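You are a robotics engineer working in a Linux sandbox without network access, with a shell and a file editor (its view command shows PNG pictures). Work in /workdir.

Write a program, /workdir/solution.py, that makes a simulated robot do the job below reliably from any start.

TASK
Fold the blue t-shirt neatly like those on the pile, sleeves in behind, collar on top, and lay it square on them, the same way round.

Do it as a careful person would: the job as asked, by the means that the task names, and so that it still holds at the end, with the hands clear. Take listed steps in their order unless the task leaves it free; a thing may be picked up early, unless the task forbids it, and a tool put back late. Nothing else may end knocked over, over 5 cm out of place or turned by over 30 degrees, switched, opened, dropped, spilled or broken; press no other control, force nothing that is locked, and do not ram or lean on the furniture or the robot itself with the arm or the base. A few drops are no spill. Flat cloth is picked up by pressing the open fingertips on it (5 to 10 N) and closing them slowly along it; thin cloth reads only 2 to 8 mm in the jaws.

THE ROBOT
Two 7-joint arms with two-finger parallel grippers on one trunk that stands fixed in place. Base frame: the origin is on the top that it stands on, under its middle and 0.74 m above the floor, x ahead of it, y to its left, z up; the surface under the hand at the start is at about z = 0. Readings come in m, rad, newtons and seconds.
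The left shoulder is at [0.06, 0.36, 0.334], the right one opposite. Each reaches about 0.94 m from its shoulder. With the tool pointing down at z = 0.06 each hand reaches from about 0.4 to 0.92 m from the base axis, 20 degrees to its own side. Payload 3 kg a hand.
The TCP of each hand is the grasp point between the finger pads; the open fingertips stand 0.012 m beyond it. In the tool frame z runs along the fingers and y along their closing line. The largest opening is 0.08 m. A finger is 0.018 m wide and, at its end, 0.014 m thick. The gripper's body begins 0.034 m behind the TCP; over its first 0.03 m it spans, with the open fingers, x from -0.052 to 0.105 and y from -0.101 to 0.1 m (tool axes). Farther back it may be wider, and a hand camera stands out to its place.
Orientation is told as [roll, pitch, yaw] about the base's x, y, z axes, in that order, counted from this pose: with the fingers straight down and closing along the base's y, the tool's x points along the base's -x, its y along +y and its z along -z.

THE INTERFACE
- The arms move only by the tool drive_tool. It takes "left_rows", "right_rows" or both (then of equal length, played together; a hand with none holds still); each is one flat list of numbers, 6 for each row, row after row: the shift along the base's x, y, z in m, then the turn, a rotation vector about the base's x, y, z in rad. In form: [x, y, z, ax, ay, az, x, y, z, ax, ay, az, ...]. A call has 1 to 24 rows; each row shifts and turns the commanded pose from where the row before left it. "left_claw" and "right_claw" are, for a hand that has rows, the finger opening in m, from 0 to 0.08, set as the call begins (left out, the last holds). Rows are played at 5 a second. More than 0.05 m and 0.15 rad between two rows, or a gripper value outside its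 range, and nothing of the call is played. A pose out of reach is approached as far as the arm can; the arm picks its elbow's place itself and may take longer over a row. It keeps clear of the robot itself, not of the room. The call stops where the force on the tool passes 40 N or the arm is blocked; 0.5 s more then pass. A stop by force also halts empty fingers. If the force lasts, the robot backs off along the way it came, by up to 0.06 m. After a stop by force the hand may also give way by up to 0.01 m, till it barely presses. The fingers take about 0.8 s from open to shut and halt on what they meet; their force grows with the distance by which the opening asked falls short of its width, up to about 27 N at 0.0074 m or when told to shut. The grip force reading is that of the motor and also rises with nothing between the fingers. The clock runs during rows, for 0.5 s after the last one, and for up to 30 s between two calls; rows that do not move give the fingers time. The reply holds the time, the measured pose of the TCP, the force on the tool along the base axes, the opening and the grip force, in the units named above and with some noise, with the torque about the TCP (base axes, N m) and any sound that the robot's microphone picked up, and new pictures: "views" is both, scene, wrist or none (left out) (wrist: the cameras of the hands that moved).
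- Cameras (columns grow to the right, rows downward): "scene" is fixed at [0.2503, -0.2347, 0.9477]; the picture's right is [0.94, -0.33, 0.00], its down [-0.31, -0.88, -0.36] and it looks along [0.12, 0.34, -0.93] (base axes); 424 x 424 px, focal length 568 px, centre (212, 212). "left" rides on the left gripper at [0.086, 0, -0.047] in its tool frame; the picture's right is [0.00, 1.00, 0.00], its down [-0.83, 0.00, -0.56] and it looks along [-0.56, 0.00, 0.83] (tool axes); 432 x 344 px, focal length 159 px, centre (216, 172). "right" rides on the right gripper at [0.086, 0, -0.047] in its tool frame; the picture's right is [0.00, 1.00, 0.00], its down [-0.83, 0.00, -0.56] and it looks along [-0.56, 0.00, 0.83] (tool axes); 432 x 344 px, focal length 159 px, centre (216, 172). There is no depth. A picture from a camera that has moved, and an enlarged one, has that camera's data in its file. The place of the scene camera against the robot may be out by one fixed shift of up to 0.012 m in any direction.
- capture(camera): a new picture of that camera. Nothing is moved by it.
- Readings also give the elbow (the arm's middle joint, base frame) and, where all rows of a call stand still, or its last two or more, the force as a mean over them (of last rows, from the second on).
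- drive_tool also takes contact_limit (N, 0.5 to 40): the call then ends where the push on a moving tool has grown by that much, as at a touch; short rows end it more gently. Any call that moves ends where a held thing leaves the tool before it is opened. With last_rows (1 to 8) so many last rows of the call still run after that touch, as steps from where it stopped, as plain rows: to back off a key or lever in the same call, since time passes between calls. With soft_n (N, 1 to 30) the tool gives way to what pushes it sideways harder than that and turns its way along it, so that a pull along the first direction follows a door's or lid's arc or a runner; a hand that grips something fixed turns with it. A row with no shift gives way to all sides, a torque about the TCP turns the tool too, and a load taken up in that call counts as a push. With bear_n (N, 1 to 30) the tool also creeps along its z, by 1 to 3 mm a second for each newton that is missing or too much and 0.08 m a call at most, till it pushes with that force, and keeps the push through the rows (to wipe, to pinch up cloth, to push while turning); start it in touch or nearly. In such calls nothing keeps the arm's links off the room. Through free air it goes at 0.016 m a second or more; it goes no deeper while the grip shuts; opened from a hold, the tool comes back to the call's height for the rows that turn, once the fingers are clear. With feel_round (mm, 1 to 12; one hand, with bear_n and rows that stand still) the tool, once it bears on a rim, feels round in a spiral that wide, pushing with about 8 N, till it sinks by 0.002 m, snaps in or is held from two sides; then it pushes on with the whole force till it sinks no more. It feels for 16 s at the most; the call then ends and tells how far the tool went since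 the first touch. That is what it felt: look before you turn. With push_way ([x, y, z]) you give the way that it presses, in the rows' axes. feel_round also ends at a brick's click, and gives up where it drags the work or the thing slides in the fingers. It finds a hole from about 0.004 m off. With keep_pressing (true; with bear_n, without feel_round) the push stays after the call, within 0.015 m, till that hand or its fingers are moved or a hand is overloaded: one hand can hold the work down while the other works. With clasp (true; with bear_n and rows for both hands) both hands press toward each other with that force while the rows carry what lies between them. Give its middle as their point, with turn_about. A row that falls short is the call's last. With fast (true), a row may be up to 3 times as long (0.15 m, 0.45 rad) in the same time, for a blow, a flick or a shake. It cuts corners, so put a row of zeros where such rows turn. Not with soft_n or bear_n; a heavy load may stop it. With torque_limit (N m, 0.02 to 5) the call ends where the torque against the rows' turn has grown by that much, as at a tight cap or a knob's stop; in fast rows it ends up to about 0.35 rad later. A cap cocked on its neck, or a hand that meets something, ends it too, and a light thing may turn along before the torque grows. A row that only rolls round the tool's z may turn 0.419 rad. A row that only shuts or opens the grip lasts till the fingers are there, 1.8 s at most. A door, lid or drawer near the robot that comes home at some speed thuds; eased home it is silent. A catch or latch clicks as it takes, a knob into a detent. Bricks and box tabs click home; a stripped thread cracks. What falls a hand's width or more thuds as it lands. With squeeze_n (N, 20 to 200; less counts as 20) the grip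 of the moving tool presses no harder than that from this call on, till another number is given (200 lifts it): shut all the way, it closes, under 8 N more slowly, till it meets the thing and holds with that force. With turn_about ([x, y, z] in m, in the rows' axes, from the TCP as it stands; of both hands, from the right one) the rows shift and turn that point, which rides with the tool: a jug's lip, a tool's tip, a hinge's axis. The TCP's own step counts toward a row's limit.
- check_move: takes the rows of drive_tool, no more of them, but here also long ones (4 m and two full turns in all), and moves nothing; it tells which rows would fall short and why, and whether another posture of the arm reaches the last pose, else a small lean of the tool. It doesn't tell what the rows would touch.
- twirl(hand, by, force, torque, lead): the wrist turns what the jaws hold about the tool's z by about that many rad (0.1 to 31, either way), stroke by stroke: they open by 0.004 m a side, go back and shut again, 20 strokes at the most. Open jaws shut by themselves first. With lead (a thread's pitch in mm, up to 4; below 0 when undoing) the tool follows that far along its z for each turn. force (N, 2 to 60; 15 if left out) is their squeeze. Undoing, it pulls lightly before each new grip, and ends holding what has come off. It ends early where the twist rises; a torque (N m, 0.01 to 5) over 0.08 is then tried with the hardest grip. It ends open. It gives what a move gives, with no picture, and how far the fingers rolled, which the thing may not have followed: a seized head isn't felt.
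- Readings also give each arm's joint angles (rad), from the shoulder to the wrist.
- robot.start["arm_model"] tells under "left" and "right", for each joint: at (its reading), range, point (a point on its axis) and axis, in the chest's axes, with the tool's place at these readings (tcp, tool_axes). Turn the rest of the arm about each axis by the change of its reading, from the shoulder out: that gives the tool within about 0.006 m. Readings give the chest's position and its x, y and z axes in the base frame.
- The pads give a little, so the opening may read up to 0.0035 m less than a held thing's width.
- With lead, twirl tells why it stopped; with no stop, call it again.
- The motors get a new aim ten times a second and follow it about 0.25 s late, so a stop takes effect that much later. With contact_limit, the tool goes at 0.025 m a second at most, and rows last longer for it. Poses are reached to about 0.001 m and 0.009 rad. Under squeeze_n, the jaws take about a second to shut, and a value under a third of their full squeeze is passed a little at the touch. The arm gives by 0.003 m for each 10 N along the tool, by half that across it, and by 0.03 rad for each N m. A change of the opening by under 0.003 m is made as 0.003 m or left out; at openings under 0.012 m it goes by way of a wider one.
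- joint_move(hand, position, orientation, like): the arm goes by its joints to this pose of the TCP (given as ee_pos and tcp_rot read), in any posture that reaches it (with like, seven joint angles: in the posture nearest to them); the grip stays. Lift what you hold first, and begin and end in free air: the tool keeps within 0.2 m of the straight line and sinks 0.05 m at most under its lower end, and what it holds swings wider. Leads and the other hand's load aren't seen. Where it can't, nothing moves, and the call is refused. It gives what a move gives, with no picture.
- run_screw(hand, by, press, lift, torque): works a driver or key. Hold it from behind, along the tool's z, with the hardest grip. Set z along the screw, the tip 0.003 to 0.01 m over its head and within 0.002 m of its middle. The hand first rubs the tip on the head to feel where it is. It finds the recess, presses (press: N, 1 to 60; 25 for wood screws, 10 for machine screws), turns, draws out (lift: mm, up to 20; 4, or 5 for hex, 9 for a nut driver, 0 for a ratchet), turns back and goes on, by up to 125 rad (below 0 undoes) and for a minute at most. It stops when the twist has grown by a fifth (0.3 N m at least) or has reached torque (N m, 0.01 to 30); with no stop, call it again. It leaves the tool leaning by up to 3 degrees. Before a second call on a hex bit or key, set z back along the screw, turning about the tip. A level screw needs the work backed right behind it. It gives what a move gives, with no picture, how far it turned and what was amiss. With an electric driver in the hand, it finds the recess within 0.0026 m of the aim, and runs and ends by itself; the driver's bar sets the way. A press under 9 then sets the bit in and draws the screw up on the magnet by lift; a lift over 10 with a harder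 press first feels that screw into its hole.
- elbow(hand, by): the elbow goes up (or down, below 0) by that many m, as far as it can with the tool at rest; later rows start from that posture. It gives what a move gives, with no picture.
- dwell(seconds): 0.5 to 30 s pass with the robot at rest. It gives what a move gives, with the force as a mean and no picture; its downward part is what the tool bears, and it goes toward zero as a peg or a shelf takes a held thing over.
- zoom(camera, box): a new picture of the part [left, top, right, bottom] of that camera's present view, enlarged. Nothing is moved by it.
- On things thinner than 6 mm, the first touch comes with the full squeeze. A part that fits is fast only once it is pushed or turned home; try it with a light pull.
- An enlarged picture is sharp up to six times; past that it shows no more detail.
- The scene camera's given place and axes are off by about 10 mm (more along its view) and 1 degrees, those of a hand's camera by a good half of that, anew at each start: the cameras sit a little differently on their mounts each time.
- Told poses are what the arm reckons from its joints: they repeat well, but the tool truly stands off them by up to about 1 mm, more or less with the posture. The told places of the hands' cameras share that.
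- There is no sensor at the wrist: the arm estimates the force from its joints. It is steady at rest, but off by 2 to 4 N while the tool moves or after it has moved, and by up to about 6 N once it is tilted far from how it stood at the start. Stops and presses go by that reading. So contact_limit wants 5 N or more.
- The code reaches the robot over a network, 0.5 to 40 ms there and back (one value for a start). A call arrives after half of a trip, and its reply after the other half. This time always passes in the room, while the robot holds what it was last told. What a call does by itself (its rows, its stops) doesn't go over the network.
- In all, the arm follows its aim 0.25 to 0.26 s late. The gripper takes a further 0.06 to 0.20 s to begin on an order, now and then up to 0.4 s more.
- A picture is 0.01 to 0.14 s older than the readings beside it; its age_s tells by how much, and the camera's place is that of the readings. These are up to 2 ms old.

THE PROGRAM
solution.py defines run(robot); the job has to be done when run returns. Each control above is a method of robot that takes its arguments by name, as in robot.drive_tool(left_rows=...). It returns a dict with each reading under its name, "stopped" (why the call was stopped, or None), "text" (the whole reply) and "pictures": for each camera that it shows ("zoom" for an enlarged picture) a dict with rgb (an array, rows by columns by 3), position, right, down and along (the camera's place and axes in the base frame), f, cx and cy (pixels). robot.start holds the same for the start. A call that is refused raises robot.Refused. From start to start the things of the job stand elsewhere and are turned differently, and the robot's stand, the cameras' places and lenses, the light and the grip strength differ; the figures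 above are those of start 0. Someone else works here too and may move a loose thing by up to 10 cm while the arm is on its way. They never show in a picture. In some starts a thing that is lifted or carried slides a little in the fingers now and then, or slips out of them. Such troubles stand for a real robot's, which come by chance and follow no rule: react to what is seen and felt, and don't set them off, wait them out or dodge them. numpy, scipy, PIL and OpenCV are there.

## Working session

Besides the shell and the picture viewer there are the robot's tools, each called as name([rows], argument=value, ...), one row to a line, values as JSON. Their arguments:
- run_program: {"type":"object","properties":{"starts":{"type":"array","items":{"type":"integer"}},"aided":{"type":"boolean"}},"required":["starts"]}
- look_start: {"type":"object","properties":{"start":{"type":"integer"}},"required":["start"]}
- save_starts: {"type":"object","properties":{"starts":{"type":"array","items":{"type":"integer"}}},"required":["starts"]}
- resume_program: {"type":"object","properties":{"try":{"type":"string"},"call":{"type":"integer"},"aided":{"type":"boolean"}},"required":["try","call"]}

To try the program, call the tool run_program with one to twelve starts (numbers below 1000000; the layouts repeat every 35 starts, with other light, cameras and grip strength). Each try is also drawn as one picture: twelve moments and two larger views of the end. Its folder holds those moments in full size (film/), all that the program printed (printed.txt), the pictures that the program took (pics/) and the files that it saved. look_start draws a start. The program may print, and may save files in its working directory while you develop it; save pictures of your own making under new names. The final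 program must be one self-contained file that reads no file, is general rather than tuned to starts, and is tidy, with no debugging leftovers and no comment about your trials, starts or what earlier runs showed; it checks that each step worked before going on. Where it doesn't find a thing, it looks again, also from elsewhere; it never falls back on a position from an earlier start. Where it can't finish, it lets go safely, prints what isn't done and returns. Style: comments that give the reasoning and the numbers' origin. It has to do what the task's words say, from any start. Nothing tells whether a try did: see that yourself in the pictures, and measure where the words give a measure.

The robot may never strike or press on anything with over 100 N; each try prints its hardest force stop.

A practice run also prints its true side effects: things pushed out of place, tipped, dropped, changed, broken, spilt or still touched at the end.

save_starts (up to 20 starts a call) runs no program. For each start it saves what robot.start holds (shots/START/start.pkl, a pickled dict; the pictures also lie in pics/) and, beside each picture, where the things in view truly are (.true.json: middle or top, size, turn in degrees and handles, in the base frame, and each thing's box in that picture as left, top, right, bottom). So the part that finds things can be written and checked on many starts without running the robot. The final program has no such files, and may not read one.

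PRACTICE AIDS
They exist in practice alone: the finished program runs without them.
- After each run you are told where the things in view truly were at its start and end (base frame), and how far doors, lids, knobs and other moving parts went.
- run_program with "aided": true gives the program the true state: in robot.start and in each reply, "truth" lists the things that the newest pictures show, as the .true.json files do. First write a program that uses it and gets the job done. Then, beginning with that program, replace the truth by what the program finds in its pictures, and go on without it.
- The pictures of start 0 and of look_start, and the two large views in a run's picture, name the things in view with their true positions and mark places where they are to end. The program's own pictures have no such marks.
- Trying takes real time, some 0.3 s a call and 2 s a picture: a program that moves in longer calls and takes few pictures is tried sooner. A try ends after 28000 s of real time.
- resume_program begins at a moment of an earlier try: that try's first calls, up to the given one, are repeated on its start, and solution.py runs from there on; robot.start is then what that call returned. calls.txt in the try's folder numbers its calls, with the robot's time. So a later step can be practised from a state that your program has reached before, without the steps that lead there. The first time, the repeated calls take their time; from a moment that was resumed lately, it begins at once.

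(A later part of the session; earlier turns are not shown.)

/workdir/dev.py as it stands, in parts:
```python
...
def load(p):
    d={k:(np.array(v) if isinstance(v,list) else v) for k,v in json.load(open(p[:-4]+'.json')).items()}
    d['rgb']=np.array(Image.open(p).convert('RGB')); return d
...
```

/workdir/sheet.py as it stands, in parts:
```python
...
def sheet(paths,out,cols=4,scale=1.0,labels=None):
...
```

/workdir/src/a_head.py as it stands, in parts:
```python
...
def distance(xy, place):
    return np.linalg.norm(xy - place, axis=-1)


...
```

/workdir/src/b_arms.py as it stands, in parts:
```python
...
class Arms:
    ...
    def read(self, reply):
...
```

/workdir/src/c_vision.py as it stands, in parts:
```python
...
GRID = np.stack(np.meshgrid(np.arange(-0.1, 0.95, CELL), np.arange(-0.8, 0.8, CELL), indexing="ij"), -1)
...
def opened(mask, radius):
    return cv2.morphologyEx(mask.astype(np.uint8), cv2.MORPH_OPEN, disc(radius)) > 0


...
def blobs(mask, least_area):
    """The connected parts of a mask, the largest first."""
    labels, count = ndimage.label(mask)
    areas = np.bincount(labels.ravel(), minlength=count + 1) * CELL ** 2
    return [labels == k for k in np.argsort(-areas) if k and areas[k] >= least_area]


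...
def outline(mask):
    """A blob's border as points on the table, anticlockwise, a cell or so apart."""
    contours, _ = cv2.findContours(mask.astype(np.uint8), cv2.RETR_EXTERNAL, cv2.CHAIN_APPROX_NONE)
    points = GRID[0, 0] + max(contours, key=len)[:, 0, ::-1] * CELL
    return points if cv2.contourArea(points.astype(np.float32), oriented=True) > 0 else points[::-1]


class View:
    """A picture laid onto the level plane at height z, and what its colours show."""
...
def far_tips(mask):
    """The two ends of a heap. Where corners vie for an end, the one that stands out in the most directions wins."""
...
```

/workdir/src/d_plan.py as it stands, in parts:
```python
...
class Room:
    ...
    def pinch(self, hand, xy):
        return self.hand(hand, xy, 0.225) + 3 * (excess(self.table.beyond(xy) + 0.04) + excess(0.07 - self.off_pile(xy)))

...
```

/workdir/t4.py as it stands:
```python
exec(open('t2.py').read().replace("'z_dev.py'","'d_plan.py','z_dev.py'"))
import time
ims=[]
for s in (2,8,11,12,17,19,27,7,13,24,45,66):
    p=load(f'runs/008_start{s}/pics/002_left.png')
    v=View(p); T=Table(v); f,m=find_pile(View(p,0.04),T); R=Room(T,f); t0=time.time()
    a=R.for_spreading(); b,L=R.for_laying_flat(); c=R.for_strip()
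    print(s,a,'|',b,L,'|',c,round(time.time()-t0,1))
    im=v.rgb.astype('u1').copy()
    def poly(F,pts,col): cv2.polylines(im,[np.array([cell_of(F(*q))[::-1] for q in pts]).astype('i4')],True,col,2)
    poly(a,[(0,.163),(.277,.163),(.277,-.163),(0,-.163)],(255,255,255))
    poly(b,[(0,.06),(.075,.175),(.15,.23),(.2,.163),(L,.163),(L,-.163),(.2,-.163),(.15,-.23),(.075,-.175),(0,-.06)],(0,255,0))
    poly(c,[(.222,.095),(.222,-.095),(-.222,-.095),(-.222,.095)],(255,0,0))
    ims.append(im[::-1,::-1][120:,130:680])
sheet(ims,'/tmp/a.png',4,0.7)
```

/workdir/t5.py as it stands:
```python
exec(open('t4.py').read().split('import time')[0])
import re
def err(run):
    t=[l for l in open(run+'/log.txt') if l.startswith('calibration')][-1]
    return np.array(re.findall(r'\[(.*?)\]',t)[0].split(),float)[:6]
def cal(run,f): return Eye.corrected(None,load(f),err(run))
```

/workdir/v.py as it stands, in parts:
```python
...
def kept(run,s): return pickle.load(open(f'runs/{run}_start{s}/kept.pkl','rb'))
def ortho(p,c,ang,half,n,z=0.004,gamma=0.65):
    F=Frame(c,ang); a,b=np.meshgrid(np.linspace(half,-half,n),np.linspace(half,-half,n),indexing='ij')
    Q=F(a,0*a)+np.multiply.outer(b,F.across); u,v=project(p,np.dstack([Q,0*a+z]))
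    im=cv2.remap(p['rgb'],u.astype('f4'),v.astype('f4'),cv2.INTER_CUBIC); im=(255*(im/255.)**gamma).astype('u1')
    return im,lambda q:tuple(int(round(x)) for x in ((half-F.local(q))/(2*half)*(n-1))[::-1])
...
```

View /tmp/a.png

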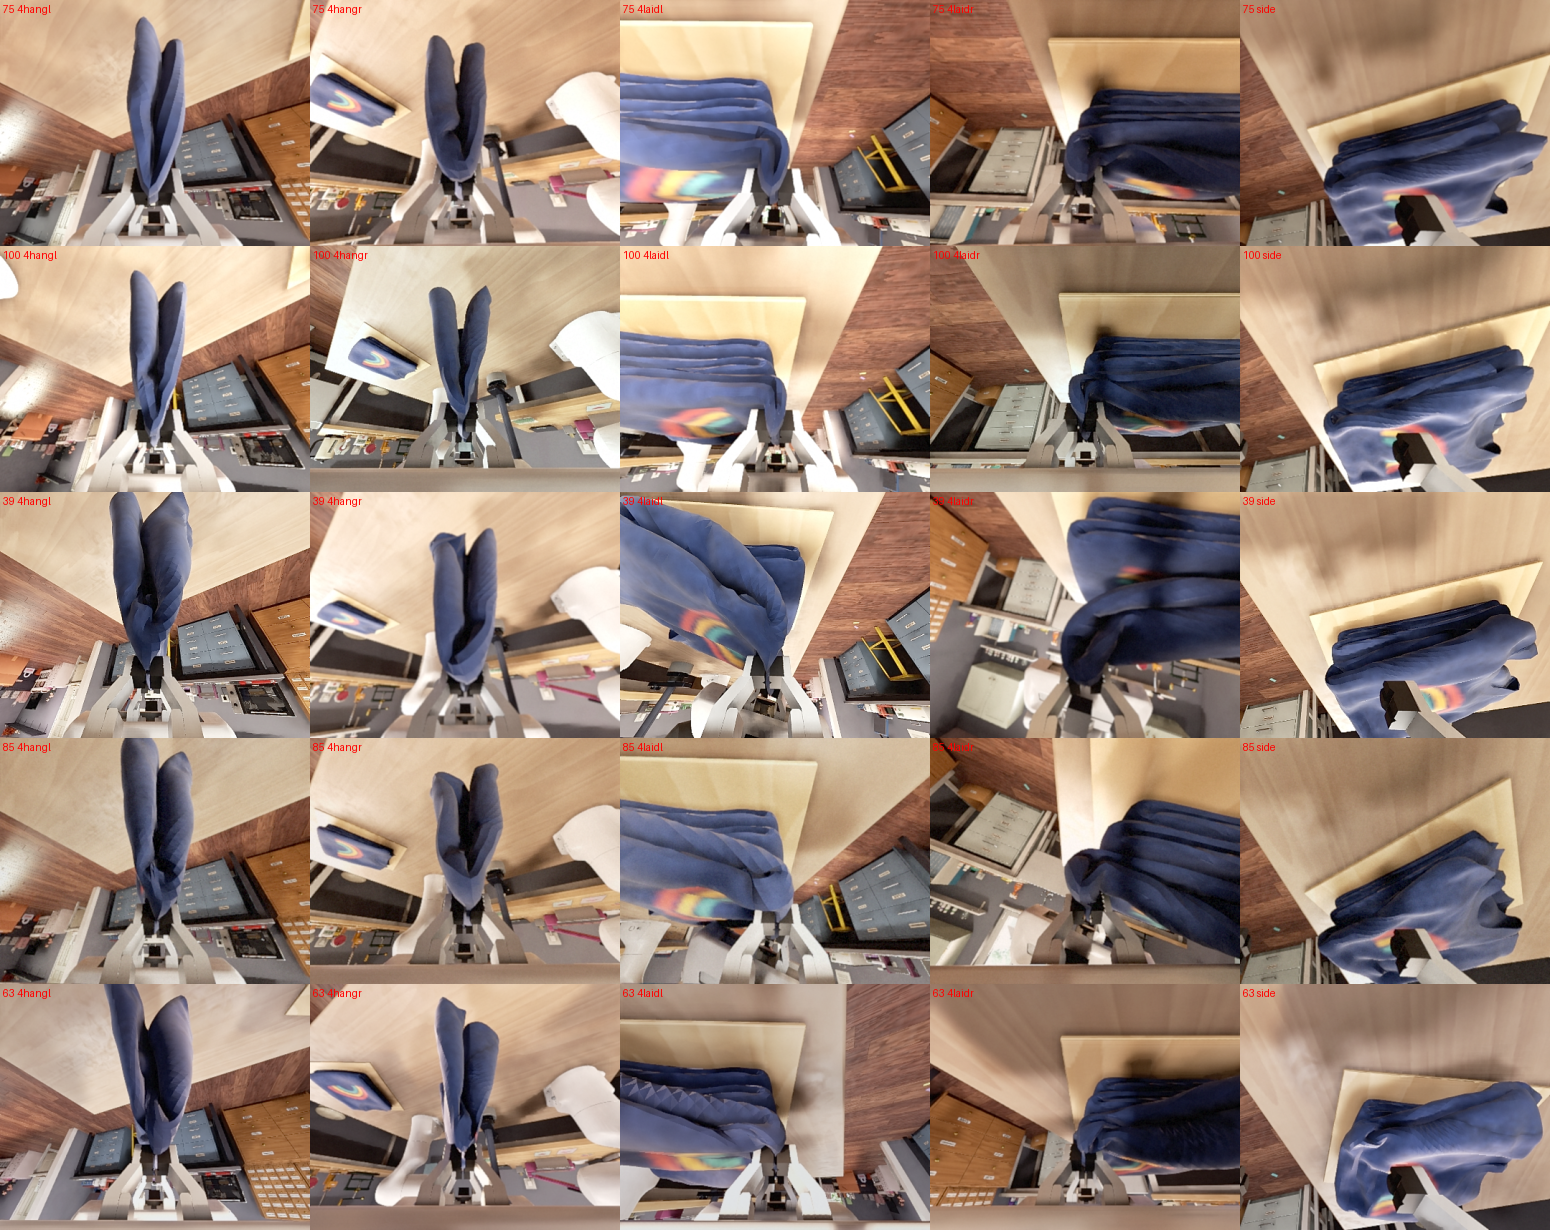

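```bash
cd /workdir; for s in 75 100 103 115 39 85 63 72 89 97; do echo "== $s"; grep -A5 "^strip" runs/012_start$s/log.txt | tail -4 | cut -c1-170; done; echo; grep -h "^spread" runs/012_start*/log.txt | cut -c1-200; tail -12 runs/012_start83/log.txt | cut -c1-220; tail -22 runs/012_start77/log.txt | cut -c1-220
```

```text
== 75
[ 1168  79.7]  | l [ 0.345 -0.063  0.019] y-34 F[-1.7  1.   4.2] o45.0 | r [ 0.423 -0.116  0.019] y146 F[-2.3  0.7  4.1] o44.8
[ 1229  81.6]  | l [ 0.345 -0.063  0.019] y-34 F[-0.1  1.4  5. ] o6.9 | r [ 0.424 -0.116  0.019] y146 F[-0.7  0.7  6.3] o5.4
[ 1293  83.5]  | l [ 0.344 -0.061  0.317] y-34 F[-0.6  1.4 -2.7] o6.7 | r [ 0.423 -0.117  0.316] y146 F[-1.2  0.4 -1.1] o5.4
[ 1385  86.5]  | l [0.36  0.365 0.307] y-90 F[-1.6 -1.8 -0.3] o6.6 | r [0.36  0.271 0.309] y90 F[-1.9  0.5  0.1] o5.1
== 100
[ 1311  88.9]  | l [ 0.343 -0.078  0.019] y-40 F[-1.3 -0.2  3.2] o44.6 | r [ 0.426 -0.15   0.019] y140 F[-1.9  1.7  4.3] o45.0
[ 1370  90.8]  | l [ 0.343 -0.079  0.019] y-40 F[0.3 0.6 4.7] o7.0 | r [ 0.427 -0.15   0.019] y140 F[0.1 3.5 5.3] o6.4
[ 1440  92.9]  | l [ 0.342 -0.077  0.317] y-40 F[-1.2  0.5 -0.6] o6.9 | r [ 0.426 -0.15   0.317] y140 F[-0.9  1.8  0.2] o6.2
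[ 1533  96.1]  | l [0.336 0.343 0.308] y-93 F[-0.8 -1.   0.5] o6.7 | r [0.328 0.231 0.308] y86 F[-0.6  2.   2.6] o6.1
== 103
[ 1212  80.9]  | l [ 0.343 -0.055  0.019] y-34 F[-0.8  1.6  4.5] o45.1 | r [ 0.423 -0.107  0.019] y146 F[-2.1 -0.7  4.5] o44.8
[ 1375  86.5]  | l [ 0.343 -0.056  0.019] y-34 F[-1.3 -1.   6.8] o7.8 | r [ 0.423 -0.107  0.019] y146 F[-0.2  0.5  5.1] o8.5
[ 1444  88.4]  | l [ 0.342 -0.054  0.316] y-34 F[-0.4  0.  -1.1] o7.8 | r [ 0.422 -0.108  0.315] y146 F[-1.9 -0.1 -2. ] o7.8
[ 1580  92.7]  | l [0.36  0.467 0.308] y-121 F[-1.8 -0.3 -2.4] o7.4 | r [0.31  0.385 0.309] y59 F[-0.7  1.6 -0.9] o7.8
== 115
[ 1379  84.7]  | l [ 0.329 -0.055  0.018] y-37 F[-2.5  0.8  1.3] o60.0 | r [ 0.405 -0.11   0.019] y144 F[-0.6  0.7  5.2] o60.0
[ 1448  87.0]  | l [ 0.33  -0.055  0.018] y-37 F[1.  0.  1.5] o6.0 | r [ 0.405 -0.111  0.019] y144 F[-1.8  0.1  5.5] o4.7
[ 1516  89.0]  | l [ 0.329 -0.054  0.317] y-36 F[ 0.2  0.3 -0.8] o5.3 | r [ 0.405 -0.111  0.316] y144 F[-0.3  1.1  1. ] o4.7
[ 1606  92.2]  | l [0.307 0.36  0.308] y-78 F[-1.5 -1.  -1.3] o5.3 | r [0.326 0.266 0.308] y102 F[-0.9 -0.3  2. ] o4.5
== 39
[ 1267  82.7]  | l [ 0.354 -0.055  0.019] y-34 F[0.3 0.9 4.9] o44.7 | r [ 0.432 -0.107  0.019] y145 F[-0.4  0.5  4.6] o45.0
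[ 1426  88.2]  | l [ 0.354 -0.055  0.019] y-34 F[ 0.5 -0.5  5. ] o6.8 | r [ 0.432 -0.107  0.019] y145 F[0.3 2.  3.8] o7.3
[ 1480  90.2]  | l [ 0.353 -0.054  0.317] y-35 F[ 1.7  0.  -1. ] o3.4 | r [ 0.432 -0.108  0.317] y145 F[-1.6  2.3 -0.9] o7.2
[ 1591  94.2]  | l [0.33  0.55  0.308] y-93 F[ 1.2 -0.7  1. ] o3.3 | r [0.324 0.456 0.308] y88 F[-1.3  0.5 -0.4] o7.0
== 85
[ 1382  84.7]  | l [ 0.351 -0.049  0.019] y-34 F[-0.2  2.4  6.5] o44.9 | r [ 0.418 -0.095  0.019] y146 F[-2.8  0.   6. ] o45.1
[ 1538  90.2]  | l [ 0.351 -0.049  0.019] y-33 F[-0.3  0.5  5.7] o7.3 | r [ 0.419 -0.095  0.019] y146 F[1.6 0.7 3.8] o6.2
[ 1600  92.2]  | l [ 0.349 -0.047  0.316] y-34 F[ 0.4  1.5 -0.9] o3.4 | r [ 0.418 -0.096  0.315] y146 F[-1.5  0.4 -1.5] o5.3
[ 1693  95.5]  | l [0.325 0.402 0.307] y-72 F[-0.8  1.7 -2.2] o3.4 | r [0.35  0.322 0.308] y107 F[ 0.4 -1.3 -1.4] o5.2
== 63
[ 1497  94.8]  | l [ 0.324 -0.028  0.018] y-25 F[-0.3  0.8  4.4] o35.4 | r [ 0.409 -0.068  0.02 ] y155 F[-1.6  0.   6.5] o34.9
[ 1638 100.4]  | l [ 0.324 -0.028  0.018] y-25 F[-1.7  0.   5.4] o2.9 | r [ 0.41  -0.068  0.019] y155 F[-1.1 -0.4  7.8] o6.5
[ 1720 103.7]  | l [ 0.324 -0.026  0.316] y-25 F[ 0.1  0.6 -1.2] o2.9 | r [ 0.41  -0.068  0.316] y155 F[ 2.3  1.5 -0.4] o2.9
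[ 1840 107.3]  | l [0.298 0.499 0.307] y-115 F[ 1.3 -0.6  1. ] o2.9 | r [0.257 0.414 0.307] y65 F[ 2.6  2.4 -0.1] o2.9
== 72
[ 1311  86.1]  | l [ 0.263 -0.039  0.019] y-26 F[0.5 0.8 5.3] o45.0 | r [ 0.348 -0.079  0.019] y154 F[-1.6  1.1  5.5] o45.0
[ 1463  91.6]  | l [ 0.263 -0.039  0.019] y-26 F[0.4 0.8 7.5] o6.8 | r [ 0.348 -0.079  0.019] y155 F[-1.8  0.9  6.9] o6.5
[ 1541  94.4]  | l [ 0.262 -0.038  0.316] y-26 F[ 1.   0.5 -1.4] o6.8 | r [ 0.347 -0.08   0.316] y155 F[0.3 0.5 0.4] o6.5
[ 1630  97.4]  | l [0.511 0.317 0.308] y-139 F[ 1.  -1.6 -0.3] o6.2 | r [0.439 0.255 0.308] y40 F[ 0.8 -2.1  0.3] o6.2
== 89
[ 1392  86.4]  | l [ 0.346 -0.047  0.019] y-38 F[0.3 0.8 7.7] o45.0 | r [ 0.421 -0.105  0.019] y142 F[-0.6  1.5  1.6] o44.9
[ 1535  91.9]  | l [ 0.346 -0.047  0.019] y-38 F[0.  0.9 6.2] o7.5 | r [ 0.421 -0.105  0.019] y142 F[0.8 2.2 0.3] o3.2
[ 1593  94.0]  | l [ 0.345 -0.046  0.316] y-38 F[ 0.5 -1.1 -2.9] o7.2 | r [ 0.421 -0.106  0.316] y142 F[ 0.8  1.1 -3.7] o3.1
[ 1682  97.1]  | l [0.516 0.309 0.308] y-125 F[-0.4 -2.1 -1.3] o6.9 | r [0.462 0.23  0.308] y55 F[ 0.5  1.  -3.9] o3.1
== 97
[ 1438  90.8]  | l [ 0.283 -0.051  0.019] y-35 F[ 0.3 -2.2  4. ] o45.0 | r [ 0.36  -0.105  0.019] y145 F[-2.1 -0.8  4.6] o45.0
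[ 1602  96.3]  | l [ 0.283 -0.051  0.019] y-35 F[ 0.7 -2.5  3.1] o8.0 | r [ 0.36  -0.106  0.019] y145 F[ 0.2 -3.   7.2] o6.5
[ 1674  98.5]  | l [ 0.282 -0.049  0.317] y-35 F[-1.5 -0.6 -2.3] o7.5 | r [ 0.36  -0.106  0.316] y145 F[ 0.9 -1.2 -1.3] o5.7
[ 1798 102.5]  | l [0.491 0.304 0.307] y-133 F[-1.1 -1.7 -0.7] o5.0 | r [0.426 0.234 0.307] y47 F[-0.1  0.1  2.1] o5.5

spread (0.320, -0.290) at 0 deg {'left': array([0.349, 0.068]), 'right': array([ 0.511, -0.08 ])} [np.float64(0.32962757102588097), np.float64(0.26030675136807774)]
spread (0.300, -0.020) at 0 deg {'left': array([0.361, 0.14 ]), 'right': array([ 0.492, -0.034])} [np.float64(0.32396872860483583), np.float64(0.2716244362101681)]
spread (0.300, -0.050) at 5 deg {'left': array([0.357, 0.168]), 'right': array([ 0.477, -0.012])} [np.float64(0.31689517557852936), np.float64(0.2786979892364745)]
spread (0.290, 0.000) at 0 deg {'left': array([0.304, 0.208]), 'right': array([0.483, 0.078])} [np.float64(0.32821286042061976), np.float64(0.2532331983417712)]
spread (0.280, 0.000) at 0 deg {'left': array([0.278, 0.208]), 'right': array([0.435, 0.052])} [np.float64(0.33245699223640357), np.float64(0.2687950149996454)]
spread (0.200, 0.000) at 20 deg {'left': array([0.307, 0.152]), 'right': array([ 0.225, -0.056])} [np.float64(0.30699220134170035), np.float64(0.2772832786312132)]
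spread (0.310, -0.040) at 0 deg {'left': array([0.319, 0.16 ]), 'right': array([ 0.393, -0.046])} [np.float64(0.31972459678905196), np.float64(0.26030675136807774)]
spread (0.320, -0.290) at 0 deg {'left': array([ 0.285, -0.192]), 'right': array([ 0.474, -0.291])} [np.float64(0.33528641344692617), np.float64(0.2843568316575197)]
spread (0.230, -0.040) at 10 deg {'left': array([0.154, 0.082]), 'right': array([ 0.315, -0.069])} [np.float64(0.32679814981535843), np.float64(0.27303914681542935)]
spread (0.290, 0.000) at 0 deg {'left': array([0.387, 0.17 ]), 'right': array([ 0.445, -0.04 ])} [np.float64(0.3112363331574842), np.float64(0.3253834392100971)]
spread (0.240, -0.010) at 20 deg {'left': array([0.318, 0.182]), 'right': array([ 0.382, -0.029])} [np.float64(0.31406575436800677), np.float64(0.2489890665259874)]
spread (0.200, 0.000) at 20 deg {'left': array([0.319, 0.142]), 'right': array([ 0.224, -0.054])} [np.float64(0.3253834392100971), np.float64(0.2772832786312132)]
[  880  56.5]  | l [0.479 0.068 0.03 ] y-100 F[-1.5 -1.4  0.8] o2.6 | r [ 0.429 -0.221  0.029] y80 F[-1.   0.1  0.6] o3.7
[  903  57.6]  | l [0.48  0.068 0.029] y-100 F[-1.6  0.3  0.4] o29.6 | r [ 0.429 -0.223  0.029] y80 F[-1.2 -0.9  0.5] o30.0
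[  925  58.9]  | l [0.515 0.062 0.22 ] y-100 F[-0.1  0.1 -0.1] o29.6 | r [ 0.463 -0.228  0.221] y80 F[-0.6 -2.   1.8] o30.0
[  928  60.4]  | l [ 0.362 -0.111  0.448] y-57 F[-0.8  0.6  2.1] o79.5 | r [ 0.42 -0.45  0.38] y28 F[-1.1  0.6 -0.4] o79.9
hem (0.459, -0.171) at 1 deg chest (0.201, -0.032) at -10 deg hem in chest [ 0.279 -0.09 ] top -0.101 span 0.337 strip (0.310, -0.070) at 60 deg
[  936  63.2]  | l [ 0.411 -0.148  0.355] y-141 F[-0.2  0.5  2.3] o30.0 | r [ 0.266 -0.277  0.34 ] y8 F[-0.2 -1.6  2.2] o30.0
   TEXT ['right hand out of reach, approached as far as the arm can: row 5 (row 5: the arm would meet the other arm; short by 0.059 m and 0.175 rad)']
[  938  64.0]  | l [ 0.401 -0.141  0.374] y-124 F[-1.3  0.6  0. ] o30.0 | r [ 0.266 -0.277  0.34 ] y9 F[-0.2 -1.4  2.3] o30.0
   TEXT ['right hand out of reach, approached as far as the arm can: row 1 (row 1: the arm would meet the other arm; short by 0.001 m and 0.122 rad)']
[  940  64.7]  | l [ 0.402 -0.141  0.374] y-124 F[-1.3  1.   0.2] o30.0 | r [ 0.266 -0.277  0.34 ] y8 F[-0.4 -1.1  2.6] o30.0
   TEXT ['right hand out of reach, approached as far as the arm can: row 1 (row 1: the arm would meet the other arm; short by 0.001 m and 0.244 rad)']
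TROUBLE a hand fell short by 0.356 m
[   20   9.0]  | l [0.595 0.3   0.232] y-0 F[-2.8  1.5  3. ] o80.1 | r [ 0.42 -0.45  0.38] y28 F[ 0.8 -0.9 -0.2] o80.1
[   23  10.6]  | l [0.594 0.401 0.432] y0 F[-2.8  0.5  2.7] o80.1 | r [ 0.42 -0.45  0.38] y28 F[ 0.5 -1.2  0.2] o80.1
calibration [-0.001 -0.001 -0.001  0.002 -0.004 -0.     0.408  0.148] [-0.2  0.4 -0.2  0.7  2.1 -0.5 -0.3 -0.4 -0.   0.1 -0.1 -0.1 -0.1  0.3 -0.9 -0.1]
pile (0.394, 0.146) at 13 deg (0.390, 0.155) at 13 deg [0.214 0.197] table 0.6160000000000003 0.0
[   28  13.4]  | l [ 0.356 -0.176  0.467] y-61 F[-2.2 -0.7  1.9] o80.1 | r [ 0.42 -0.45  0.38] y28 F[ 1.1  0.  -1.2] o80.1
spread (0.320, -0.290) at 0 deg {'left': array([ 0.285, -0.192]), 'right': array([ 0.474, -0.291])} [np.float64(0.33528641344692617), np.float64(0.2843568316575197)]
[   35  16.5]  | l [ 0.313 -0.186  0.365] y-19 F[-0.5 -0.4  1.4] o48.0 | r [ 0.458 -0.337  0.323] y118 F[-0.8 -1.1 -1.9] o48.0
   TEXT ['left hand out of reach, approached as far as the arm can: row 5 (row 5: the arm would meet the other arm; short by 0.018 m and 0.122 rad)']
[   40  19.3]  | l [ 0.285 -0.192  0.071] y7 F[-1.2  1.8  0.4] o48.0 | r [ 0.474 -0.291  0.07 ] y152 F[ 0.3  0.5 -0.4] o48.0
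[   99  21.6]  | l [ 0.286 -0.191  0.015] y6 F[-3.1 -1.3  4.4] o48.2 | r [ 0.474 -0.291  0.015] y152 F[-0.4 -0.2 -0.3] o48.0
[  174  23.9]  | l [ 0.285 -0.191  0.015] y7 F[-1.9 -0.6  4.5] o3.1 | r [ 0.474 -0.291  0.015] y152 F[-0.3 -0.2 -0.2] o4.4
[  242  26.2]  | l [ 0.272 -0.2    0.219] y7 F[-1.1 -0.1 -0.3] o3.1 | r [ 0.483 -0.311  0.219] y152 F[-0.9  0.  -0.5] o4.4
[  422  30.9]  | l [ 0.567 -0.082  0.035] y-91 F[ -2.6 -23.7   1.2] o2.0 | r [ 0.571 -0.498  0.03 ] y91 F[-0.7 23.5 -2.4] o4.0
[  443  31.6]  | l [ 0.57  -0.074  0.031] y-90 F[ -1.3 -33.7   3.1] o2.0 | r [ 0.57  -0.504  0.031] y90 F[-1.2 32.7 -2.4] o3.7
[  515  34.6]  | l [ 0.566 -0.089  0.038] y-91 F[-3.2 -0.7 -0.7] o35.0 | r [ 0.571 -0.49   0.031] y91 F[ 0.8 -0.5 -1.5] o34.8
   TEXT ["left hand out of reach, approached as far as the arm can: row 1 (row 1: the arm can't take that pose from this posture; short by 0.0 m and 0.07 rad)"]
[  533  36.6]  | l [ 0.589 -0.058  0.207] y-92 F[-0.8 -0.8 -0.1] o35.0 | r [ 0.584 -0.522  0.22 ] y89 F[-0.2  0.9 -1.1] o34.8
[  536  38.3]  | l [ 0.385 -0.169  0.481] y-58 F[-1.4  1.6  0.1] o79.6 | r [ 0.419 -0.45   0.379] y29 F[ 1.9 -0.4 -0.9] o80.1
hem (0.280, -0.298) at -3 deg 0.0721110255092798 flat (0.250, -0.210) at 20 deg 0.33
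[  541  40.5] stopped in row 3 (left hand): the arm was blocked (arm near the other arm); the commanded pose is now the measured one | l [ 0.344 -0.221  0.395] y-53 F[-1.7  0.9  6.2] o39.6 | r [ 0.357 -0.385  0.342] y35 
   TEXT ['left hand out of reach, approached as far as the arm can: row 3 (row 3: the arm would meet the other arm; short by 0.045 m and 0.035 rad)', 'right hand out of reach, approached as far as the arm can: row 3 (row
TROUBLE stopped in row 3 (left hand): the arm was blocked (arm near the other arm); the commanded pose is now the measured one
```

```bash
cd /workdir; python3 v.py 012 s1 all 380 4
```

```text
(no output)
```

View /tmp/a.png

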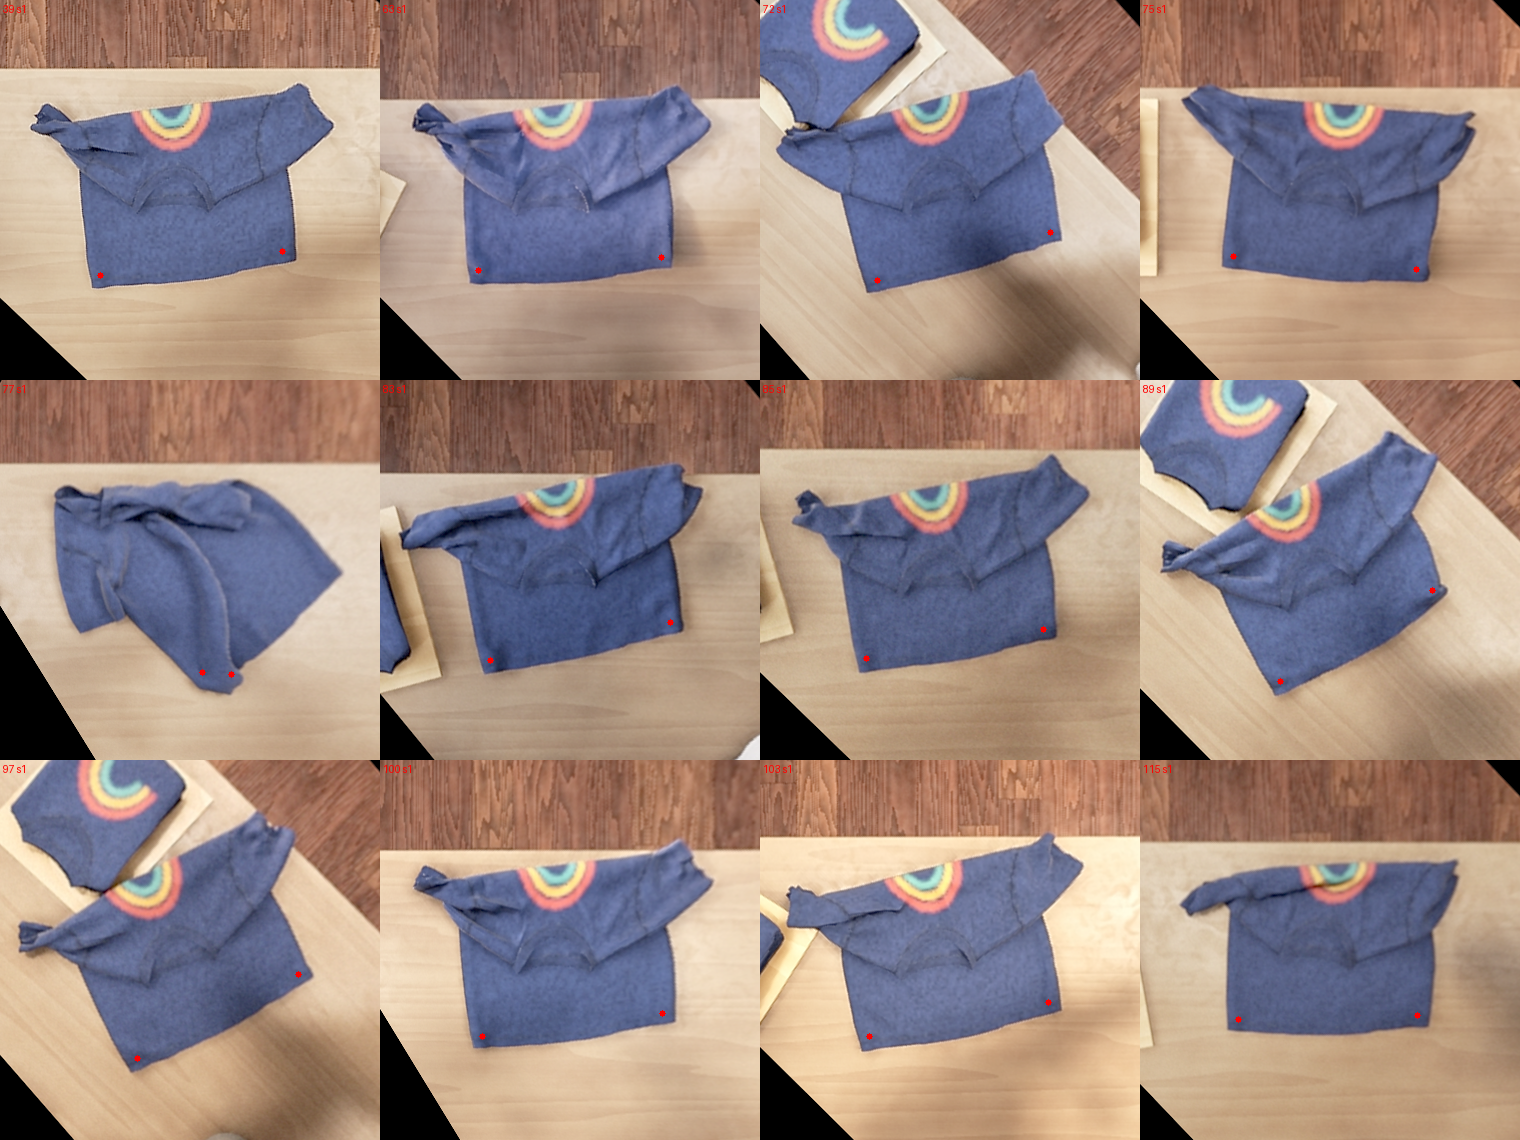

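```bash
cd /workdir; for s in 75 100 103 115 39 85 83 89; do echo "== $s"; grep -A6 "^hem.*flat" runs/012_start$s/log.txt | tail -4 | cut -c1-170; done; python3 v.py 012 2overl,2laidl,2laidr,3hangl,3hangr 75,115,39,85 310 5
```

```text
== 75
[  540  39.4]  | l [0.36  0.088 0.015] y-49 F[-0.7  1.   4.8] o3.7 | r [ 0.339 -0.191  0.015] y41 F[-0.2  2.3  2.4] o4.2
[  579  40.9]  | l [0.439 0.083 0.199] y-49 F[ 0.  -0.6 -3.3] o3.5 | r [ 0.419 -0.197  0.2  ] y41 F[-1.2  0.6  0.2] o4.2
[  724  46.2]  | l [0.492 0.106 0.09 ] y-95 F[-0.8  1.1  0.6] o3.4 | r [ 0.466 -0.185  0.09 ] y85 F[-1.7  3.4 -0.1] o4.2
[  751  47.2]  | l [0.556 0.103 0.035] y-95 F[ 0.7 -0.2  0. ] o3.4 | r [ 0.531 -0.191  0.036] y85 F[-2.   2.2  0.1] o4.2
== 100
[  584  41.9]  | l [ 0.332 -0.152  0.015] y-38 F[-1.1 -2.4  3.3] o4.3 | r [ 0.366 -0.428  0.015] y52 F[-2.5  0.7  5.1] o4.0
[  641  44.2]  | l [ 0.412 -0.142  0.199] y-38 F[-0.9  1.3  0.1] o4.2 | r [ 0.445 -0.419  0.198] y52 F[-0.2  1.6  0.5] o3.8
[  773  49.6]  | l [0.438 0.079 0.152] y-100 F[-1.6 -0.4  0.3] o3.8 | r [ 0.387 -0.21   0.152] y80 F[0.4 0.3 1.4] o3.8
[  809  51.0]  | l [0.564 0.056 0.029] y-100 F[-2.7 -1.   1.3] o3.8 | r [ 0.514 -0.233  0.031] y80 F[0.2 1.9 0.9] o3.8
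== 103
[  541  40.2]  | l [0.314 0.126 0.015] y-34 F[-0.7 -1.2  3.7] o3.0 | r [ 0.365 -0.148  0.015] y56 F[0.5 0.9 2.6] o4.4
[  579  41.7]  | l [0.392 0.142 0.199] y-34 F[-0.2 -2.1 -1.9] o3.0 | r [ 0.444 -0.133  0.199] y56 F[-1.7  0.9 -1.1] o4.1
[  715  47.2]  | l [0.492 0.106 0.09 ] y-95 F[-2.  -2.6  0.1] o2.2 | r [ 0.465 -0.185  0.09 ] y85 F[-1.9  0.7 -0.7] o4.1
[  739  48.1]  | l [0.556 0.102 0.035] y-95 F[-3.9 -0.4 -1.6] o2.2 | r [ 0.531 -0.191  0.036] y85 F[-1.3 -0.1 -0.7] o4.1
== 115
[  737  43.6]  | l [0.347 0.068 0.015] y-44 F[-0.1 -2.3  3.8] o4.0 | r [ 0.352 -0.206  0.015] y46 F[-0.1 -0.3  3.9] o4.3
[  773  45.1]  | l [0.426 0.07  0.199] y-44 F[-1.4 -1.  -0.6] o4.0 | r [ 0.431 -0.205  0.199] y46 F[-0.2  1.3  0.9] o4.3
[  906  50.4]  | l [0.492 0.106 0.091] y-95 F[-1.8 -3.2 -0.2] o3.7 | r [ 0.468 -0.185  0.091] y85 F[-1.   1.2  1.3] o4.0
[  933  51.5]  | l [0.556 0.103 0.038] y-95 F[ 0.  -3.8 -1.7] o3.7 | r [ 0.53  -0.191  0.038] y85 F[-0.8  2.2  1.5] o4.0
== 39
[  516  38.6]  | l [0.3   0.143 0.015] y-38 F[ 1.  -1.5  3.1] o3.0 | r [ 0.337 -0.135  0.015] y52 F[-0.4  0.9  3.7] o3.7
[  557  40.1]  | l [0.378 0.154 0.199] y-38 F[ 0.6 -0.5 -1.5] o2.9 | r [ 0.416 -0.124  0.199] y52 F[-0.5  1.6  0.1] o3.7
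[  697  45.6]  | l [0.491 0.103 0.089] y-95 F[ 0.4 -1.  -0.1] o2.7 | r [ 0.467 -0.183  0.091] y85 F[-0.9  2.8  0. ] o3.7
[  722  46.5]  | l [0.556 0.098 0.036] y-95 F[ 0.3 -1.4  0. ] o2.7 | r [ 0.531 -0.186  0.035] y85 F[-1.9  2.5 -0.7] o3.7
== 85
[  703  43.3]  | l [0.298 0.137 0.015] y-36 F[0.  0.7 3.7] o3.9 | r [ 0.344 -0.132  0.015] y54 F[-0.8  1.4  4. ] o4.3
[  744  44.8]  | l [0.377 0.151 0.199] y-36 F[-1.3  0.1 -1.9] o3.9 | r [ 0.422 -0.119  0.199] y55 F[-0.8  0.9  0. ] o4.2
[  872  50.2]  | l [0.492 0.106 0.091] y-95 F[-2.  -1.6 -1.9] o3.6 | r [ 0.467 -0.184  0.091] y85 F[ 0.9 -0.2 -0.8] o4.2
[  894  51.1]  | l [0.556 0.103 0.036] y-95 F[-0.3 -0.1 -0.1] o3.6 | r [ 0.531 -0.192  0.035] y85 F[-0.4  0.3 -1.4] o4.2
== 83
[  652  47.2]  | l [0.233 0.09  0.015] y-33 F[ 1.2 -1.5  5.5] o2.6 | r [ 0.291 -0.183  0.015] y57 F[-1.1  0.1  4.4] o3.7
[  709  49.3]  | l [0.311 0.107 0.199] y-33 F[-0.3  0.5 -0.3] o2.6 | r [ 0.368 -0.167  0.2  ] y57 F[-0.4 -1.5  0.5] o3.7
[  837  54.6]  | l [0.382 0.085 0.163] y-100 F[-1.  -1.3  1.2] o2.6 | r [ 0.331 -0.205  0.162] y80 F[-1.   0.3  2.2] o3.7
[  880  56.5]  | l [0.479 0.068 0.03 ] y-100 F[-1.5 -1.4  0.8] o2.6 | r [ 0.429 -0.221  0.029] y80 F[-1.   0.1  0.6] o3.7
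== 89
[  592  43.1]  | l [0.203 0.122 0.015] y-14 F[ 0.8 -1.5  4.4] o3.2 | r [ 0.343 -0.108  0.015] y76 F[-2.4  1.5  3. ] o4.0
[  681  46.6]  | l [0.272 0.163 0.199] y-14 F[-1.  -1.6 -1.5] o3.2 | r [ 0.411 -0.067  0.198] y76 F[ 0.   1.5 -2. ] o4.0
[  819  52.0]  | l [0.273 0.198 0.128] y-75 F[ 2.9 -3.9 -1.8] o3.1 | r [ 0.349 -0.085  0.128] y105 F[-0.6  5.4 -2.7] o3.9
[  858  53.5]  | l [0.411 0.234 0.066] y-75 F[-0.3 -5.1 -1.6] o3.1 | r [ 0.496 -0.047  0.038] y105 F[-1.7  4.2 -1.8] o3.8
```

View /tmp/a.png

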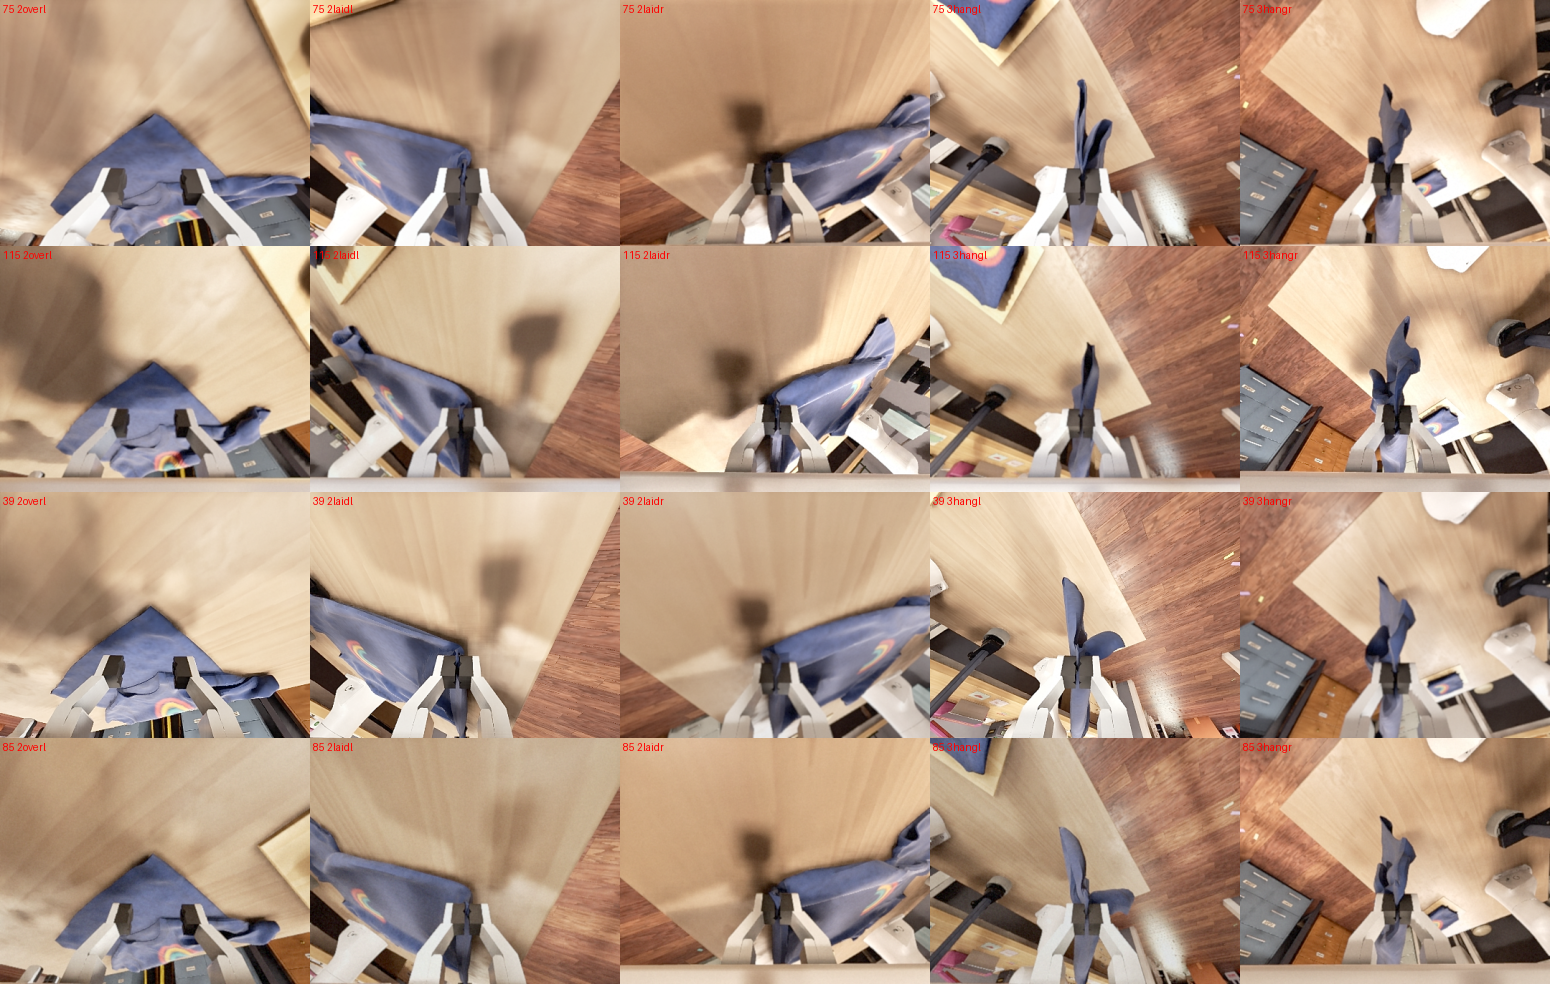

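```bash
cd /workdir
cat t6.py; cat t4.py | head -40; cat mock2.py; python3 - <<'E'
import json
L=json.load(open('/workdir/layouts.json'))
print(type(L), list(L.items())[:2] if isinstance(L,dict) else L[:2])
E
grep -h "^pile" runs/01[02]_start*/log.txt | cut -c1-140
```

```text
exec(open('t5.py').read())
L=json.load(open('layouts.json')); ims=[]
for s in (5,30,10,15,33,20,24,19,12,2,16,26):
    run=f'runs/009_start{s}'; p=cal(run,sorted(glob.glob(run+'/pics/*zoom.png'))[5]); c=np.array(L[str(s)]['heap']); H=Frame(c,bearing(np.array(L[str(s)]['neck'])-c))
    w=View(p); m=[k for k in blobs(opened(w.cloth,.003),.015) if distance(GRID[k].mean(0),c)<.1][0]
    P=outline(m); D=distance(P[:,None],P[None]); i,j=np.unravel_index(D.argmax(),D.shape)
    A,B=sorted([P[i],P[j]],key=lambda q:-q[1])
    D2=np.where((distance(P,A)[:,None]>.03)&(distance(P,B)[:,None]>.03)|((distance(P,A)[None]>.03)&(distance(P,B)[None]>.03)),D,0)
    def inner(q,r=.025): return GRID[m&(distance(GRID,q)<r)].mean(0)
    print(s,H.local(A),H.local(B),D.max().round(3),'rival',D2.max().round(3),'inner',H.local(inner(A)),H.local(inner(B)),'dir',np.degrees([wrap(bearing(A-inner(A,.04))-H.angle),wrap(bearing(B-inner(B,.04))-H.angle)]).round(), area(m).round(4))
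    a,b=np.meshgrid(np.arange(.16,-.16,-.001),np.arange(.16,-.16,-.001),indexing='ij'); Q=H(a,0*a)+np.multiply.outer(b,H.across)
    u,v=project(p,np.dstack([Q,0*a+.004])); im=cv2.remap(p['rgb'],u.astype('f4'),v.astype('f4'),1); im=(255*(im/255.)**.6).astype('u1')
    for q in H.local(P): im[int((.16-q[0])*1000),int((.16-q[1])*1000)]=(0,255,0)
    for q in((.076,-.077),(-.105,.055)): cv2.circle(im,(int((.16-q[1])*1000),int((.16-q[0])*1000)),3,(255,0,0),-1)
    ims.append(im)
sheet([ims[k] for k in (1,3,7)],'/tmp/b.png',3,1.4)
exec(open('t2.py').read().replace("'z_dev.py'","'d_plan.py','z_dev.py'"))
import time
ims=[]
for s in (2,8,11,12,17,19,27,7,13,24,45,66):
    p=load(f'runs/008_start{s}/pics/002_left.png')
    v=View(p); T=Table(v); f,m=find_pile(View(p,0.04),T); R=Room(T,f); t0=time.time()
    a=R.for_spreading(); b,L=R.for_laying_flat(); c=R.for_strip()
    print(s,a,'|',b,L,'|',c,round(time.time()-t0,1))
    im=v.rgb.astype('u1').copy()
    def poly(F,pts,col): cv2.polylines(im,[np.array([cell_of(F(*q))[::-1] for q in pts]).astype('i4')],True,col,2)
    poly(a,[(0,.163),(.277,.163),(.277,-.163),(0,-.163)],(255,255,255))
    poly(b,[(0,.06),(.075,.175),(.15,.23),(.2,.163),(L,.163),(L,-.163),(.2,-.163),(.15,-.23),(.075,-.175),(0,-.06)],(0,255,0))
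    poly(c,[(.222,.095),(.222,-.095),(-.222,-.095),(-.222,.095)],(255,0,0))
    ims.append(im[::-1,::-1][120:,130:680])
sheet(ims,'/tmp/a.png',4,0.7)
exec(open('mock.py').read().split("if __name__")[0])
os.chdir('/tmp'); open('/tmp/log.txt','w'); os.chdir('/workdir'); m=Mock(30); j=Job(m)
ld=load; 
T=Table(View(ld('runs/008_start45/pics/002_left.png'))); j.room=Room(T,Frame((0.443,0.275),-0.05))
import glob
pics=[ld(sorted(glob.glob('runs/009_start30/pics/*zoom.png'))[5])]+[ld(f'runs/009_start12/pics/{k}_zoom.png') for k in('030','048','073')]
os.chdir('/tmp')
j.look_from(j.eye.facing(np.array([.42,-.05]),.52),square(np.array([.44,.27]),.17,.048))
j.look_from=lambda *a,**k:pics.pop(0)
f=j.spread(j.see_shirt(np.array([.4,0]),tag='heap')); j.room=Room(Table(View(ld('/workdir/runs/008_start12/pics/002_left.png'))),Frame((0.597,0.253),-.57))
f=j.lay_flat(j.see_shirt(f(.14),tag='s1'),Frame((.25,.01),.52)); f=j.fold_sides(j.see_shirt(f(.14),tag='flat'),f); j.fold_and_stack(j.see_shirt(f(.14),tag='strip'),f)
<class 'dict'> [('0', {'pile': [0.382, 0.271, 0.15707963267948966], 'heap': [0.331, -0.024], 'neck': [0.239, -0.029]}), ('1', {'pile': [0.384, 0.317, 0.47123889803846897], 'heap': [0.404, -0.038], 'neck': [0.321, 0.002]})]
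pile (0.560, 0.194) at -45 deg (0.548, 0.198) at -50 deg [0.222 0.191] table 0.4200000000000001 -45.0
pile (0.476, 0.326) at 3 deg (0.476, 0.320) at 0 deg [0.214 0.186] table 0.6200000000000003 0.0
pile (0.392, 0.149) at 14 deg (0.392, 0.154) at 12 deg [0.216 0.199] table 0.6200000000000003 0.0
pile (0.324, 0.304) at 17 deg (0.323, 0.313) at 16 deg [0.215 0.185] table 0.5200000000000002 0.0
pile (0.455, 0.382) at 17 deg (0.445, 0.397) at 17 deg [0.217 0.183] table 0.6200000000000003 0.0
pile (0.585, 0.193) at -31 deg (0.580, 0.201) at -36 deg [0.222 0.191] table 0.46800000000000014 -45.0
pile (0.415, 0.334) at 12 deg (0.410, 0.322) at 10 deg [0.214 0.187] table 0.6200000000000003 0.0
pile (0.405, 0.236) at 15 deg (0.404, 0.244) at 15 deg [0.214 0.191] table 0.6200000000000003 0.0
pile (0.540, 0.184) at -42 deg (0.544, 0.190) at -43 deg [0.221 0.194] table 0.4200000000000001 -45.0
pile (0.443, 0.272) at -1 deg (0.447, 0.282) at -3 deg [0.213 0.189] table 0.6200000000000003 0.0
pile (0.433, 0.367) at -30 deg (0.431, 0.367) at -31 deg [0.213 0.187] table 0.6200000000000003 0.0
pile (0.414, 0.335) at 13 deg (0.430, 0.334) at 12 deg [0.214 0.185] table 0.6200000000000003 0.0
pile (0.440, 0.285) at -2 deg (0.447, 0.280) at -4 deg [0.214 0.191] table 0.6200000000000003 0.0
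pile (0.432, 0.360) at -31 deg (0.432, 0.367) at -31 deg [0.213 0.188] table 0.6200000000000003 0.0
pile (0.432, 0.325) at 13 deg (0.430, 0.336) at 11 deg [0.213 0.184] table 0.6200000000000003 0.0
pile (0.448, 0.495) at -5 deg (0.442, 0.498) at -3 deg [0.218 0.178] table 0.6200000000000003 0.0
pile (0.380, 0.404) at -24 deg (0.382, 0.407) at -25 deg [0.215 0.187] table 0.5680000000000003 0.0
pile (0.555, 0.192) at -46 deg (0.549, 0.197) at -50 deg [0.223 0.193] table 0.4200000000000001 -45.0
pile (0.470, 0.324) at 0 deg (0.475, 0.318) at 0 deg [0.212 0.186] table 0.6200000000000003 0.0
pile (0.394, 0.146) at 13 deg (0.390, 0.155) at 13 deg [0.214 0.197] table 0.6160000000000003 0.0
pile (0.329, 0.315) at 17 deg (0.324, 0.316) at 17 deg [0.216 0.184] table 0.5200000000000002 0.0
pile (0.448, 0.399) at 17 deg (0.447, 0.396) at 17 deg [0.214 0.181] table 0.6200000000000003 0.0
pile (0.593, 0.195) at -32 deg (0.583, 0.203) at -35 deg [0.222 0.192] table 0.46800000000000014 -45.0
pile (0.550, 0.173) at -42 deg (0.543, 0.190) at -43 deg [0.22  0.193] table 0.4200000000000001 -45.0
```

```bash
cd /workdir; cat > t8.py <<'E'
exec(open('v.py').read().split("if __name__")[0])
ims=[];lab=[]
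for run,s in (('012',77),('012',85),('012',83),('012',72)):
    K=kept(run,s); p=K['heap']; m=View(p).cloth&(distance(GRID,K['pile'][0])>.17); m=blobs(opened(m,.003),.005)[0]
    im,px=ortho(p,GRID[m].mean(0),0,.17,380)
    for q in outline(m): cv2.circle(im,px(q),0,(0,255,0),-1)
    for q in far_tips(m): cv2.circle(im,px(q),3,(255,0,0),-1)
    ims.append(im);lab.append(str(s))
sheet(ims,'/tmp/a.png',4,1,lab)
E
python3 t8.py
```

```text
(no output)
```

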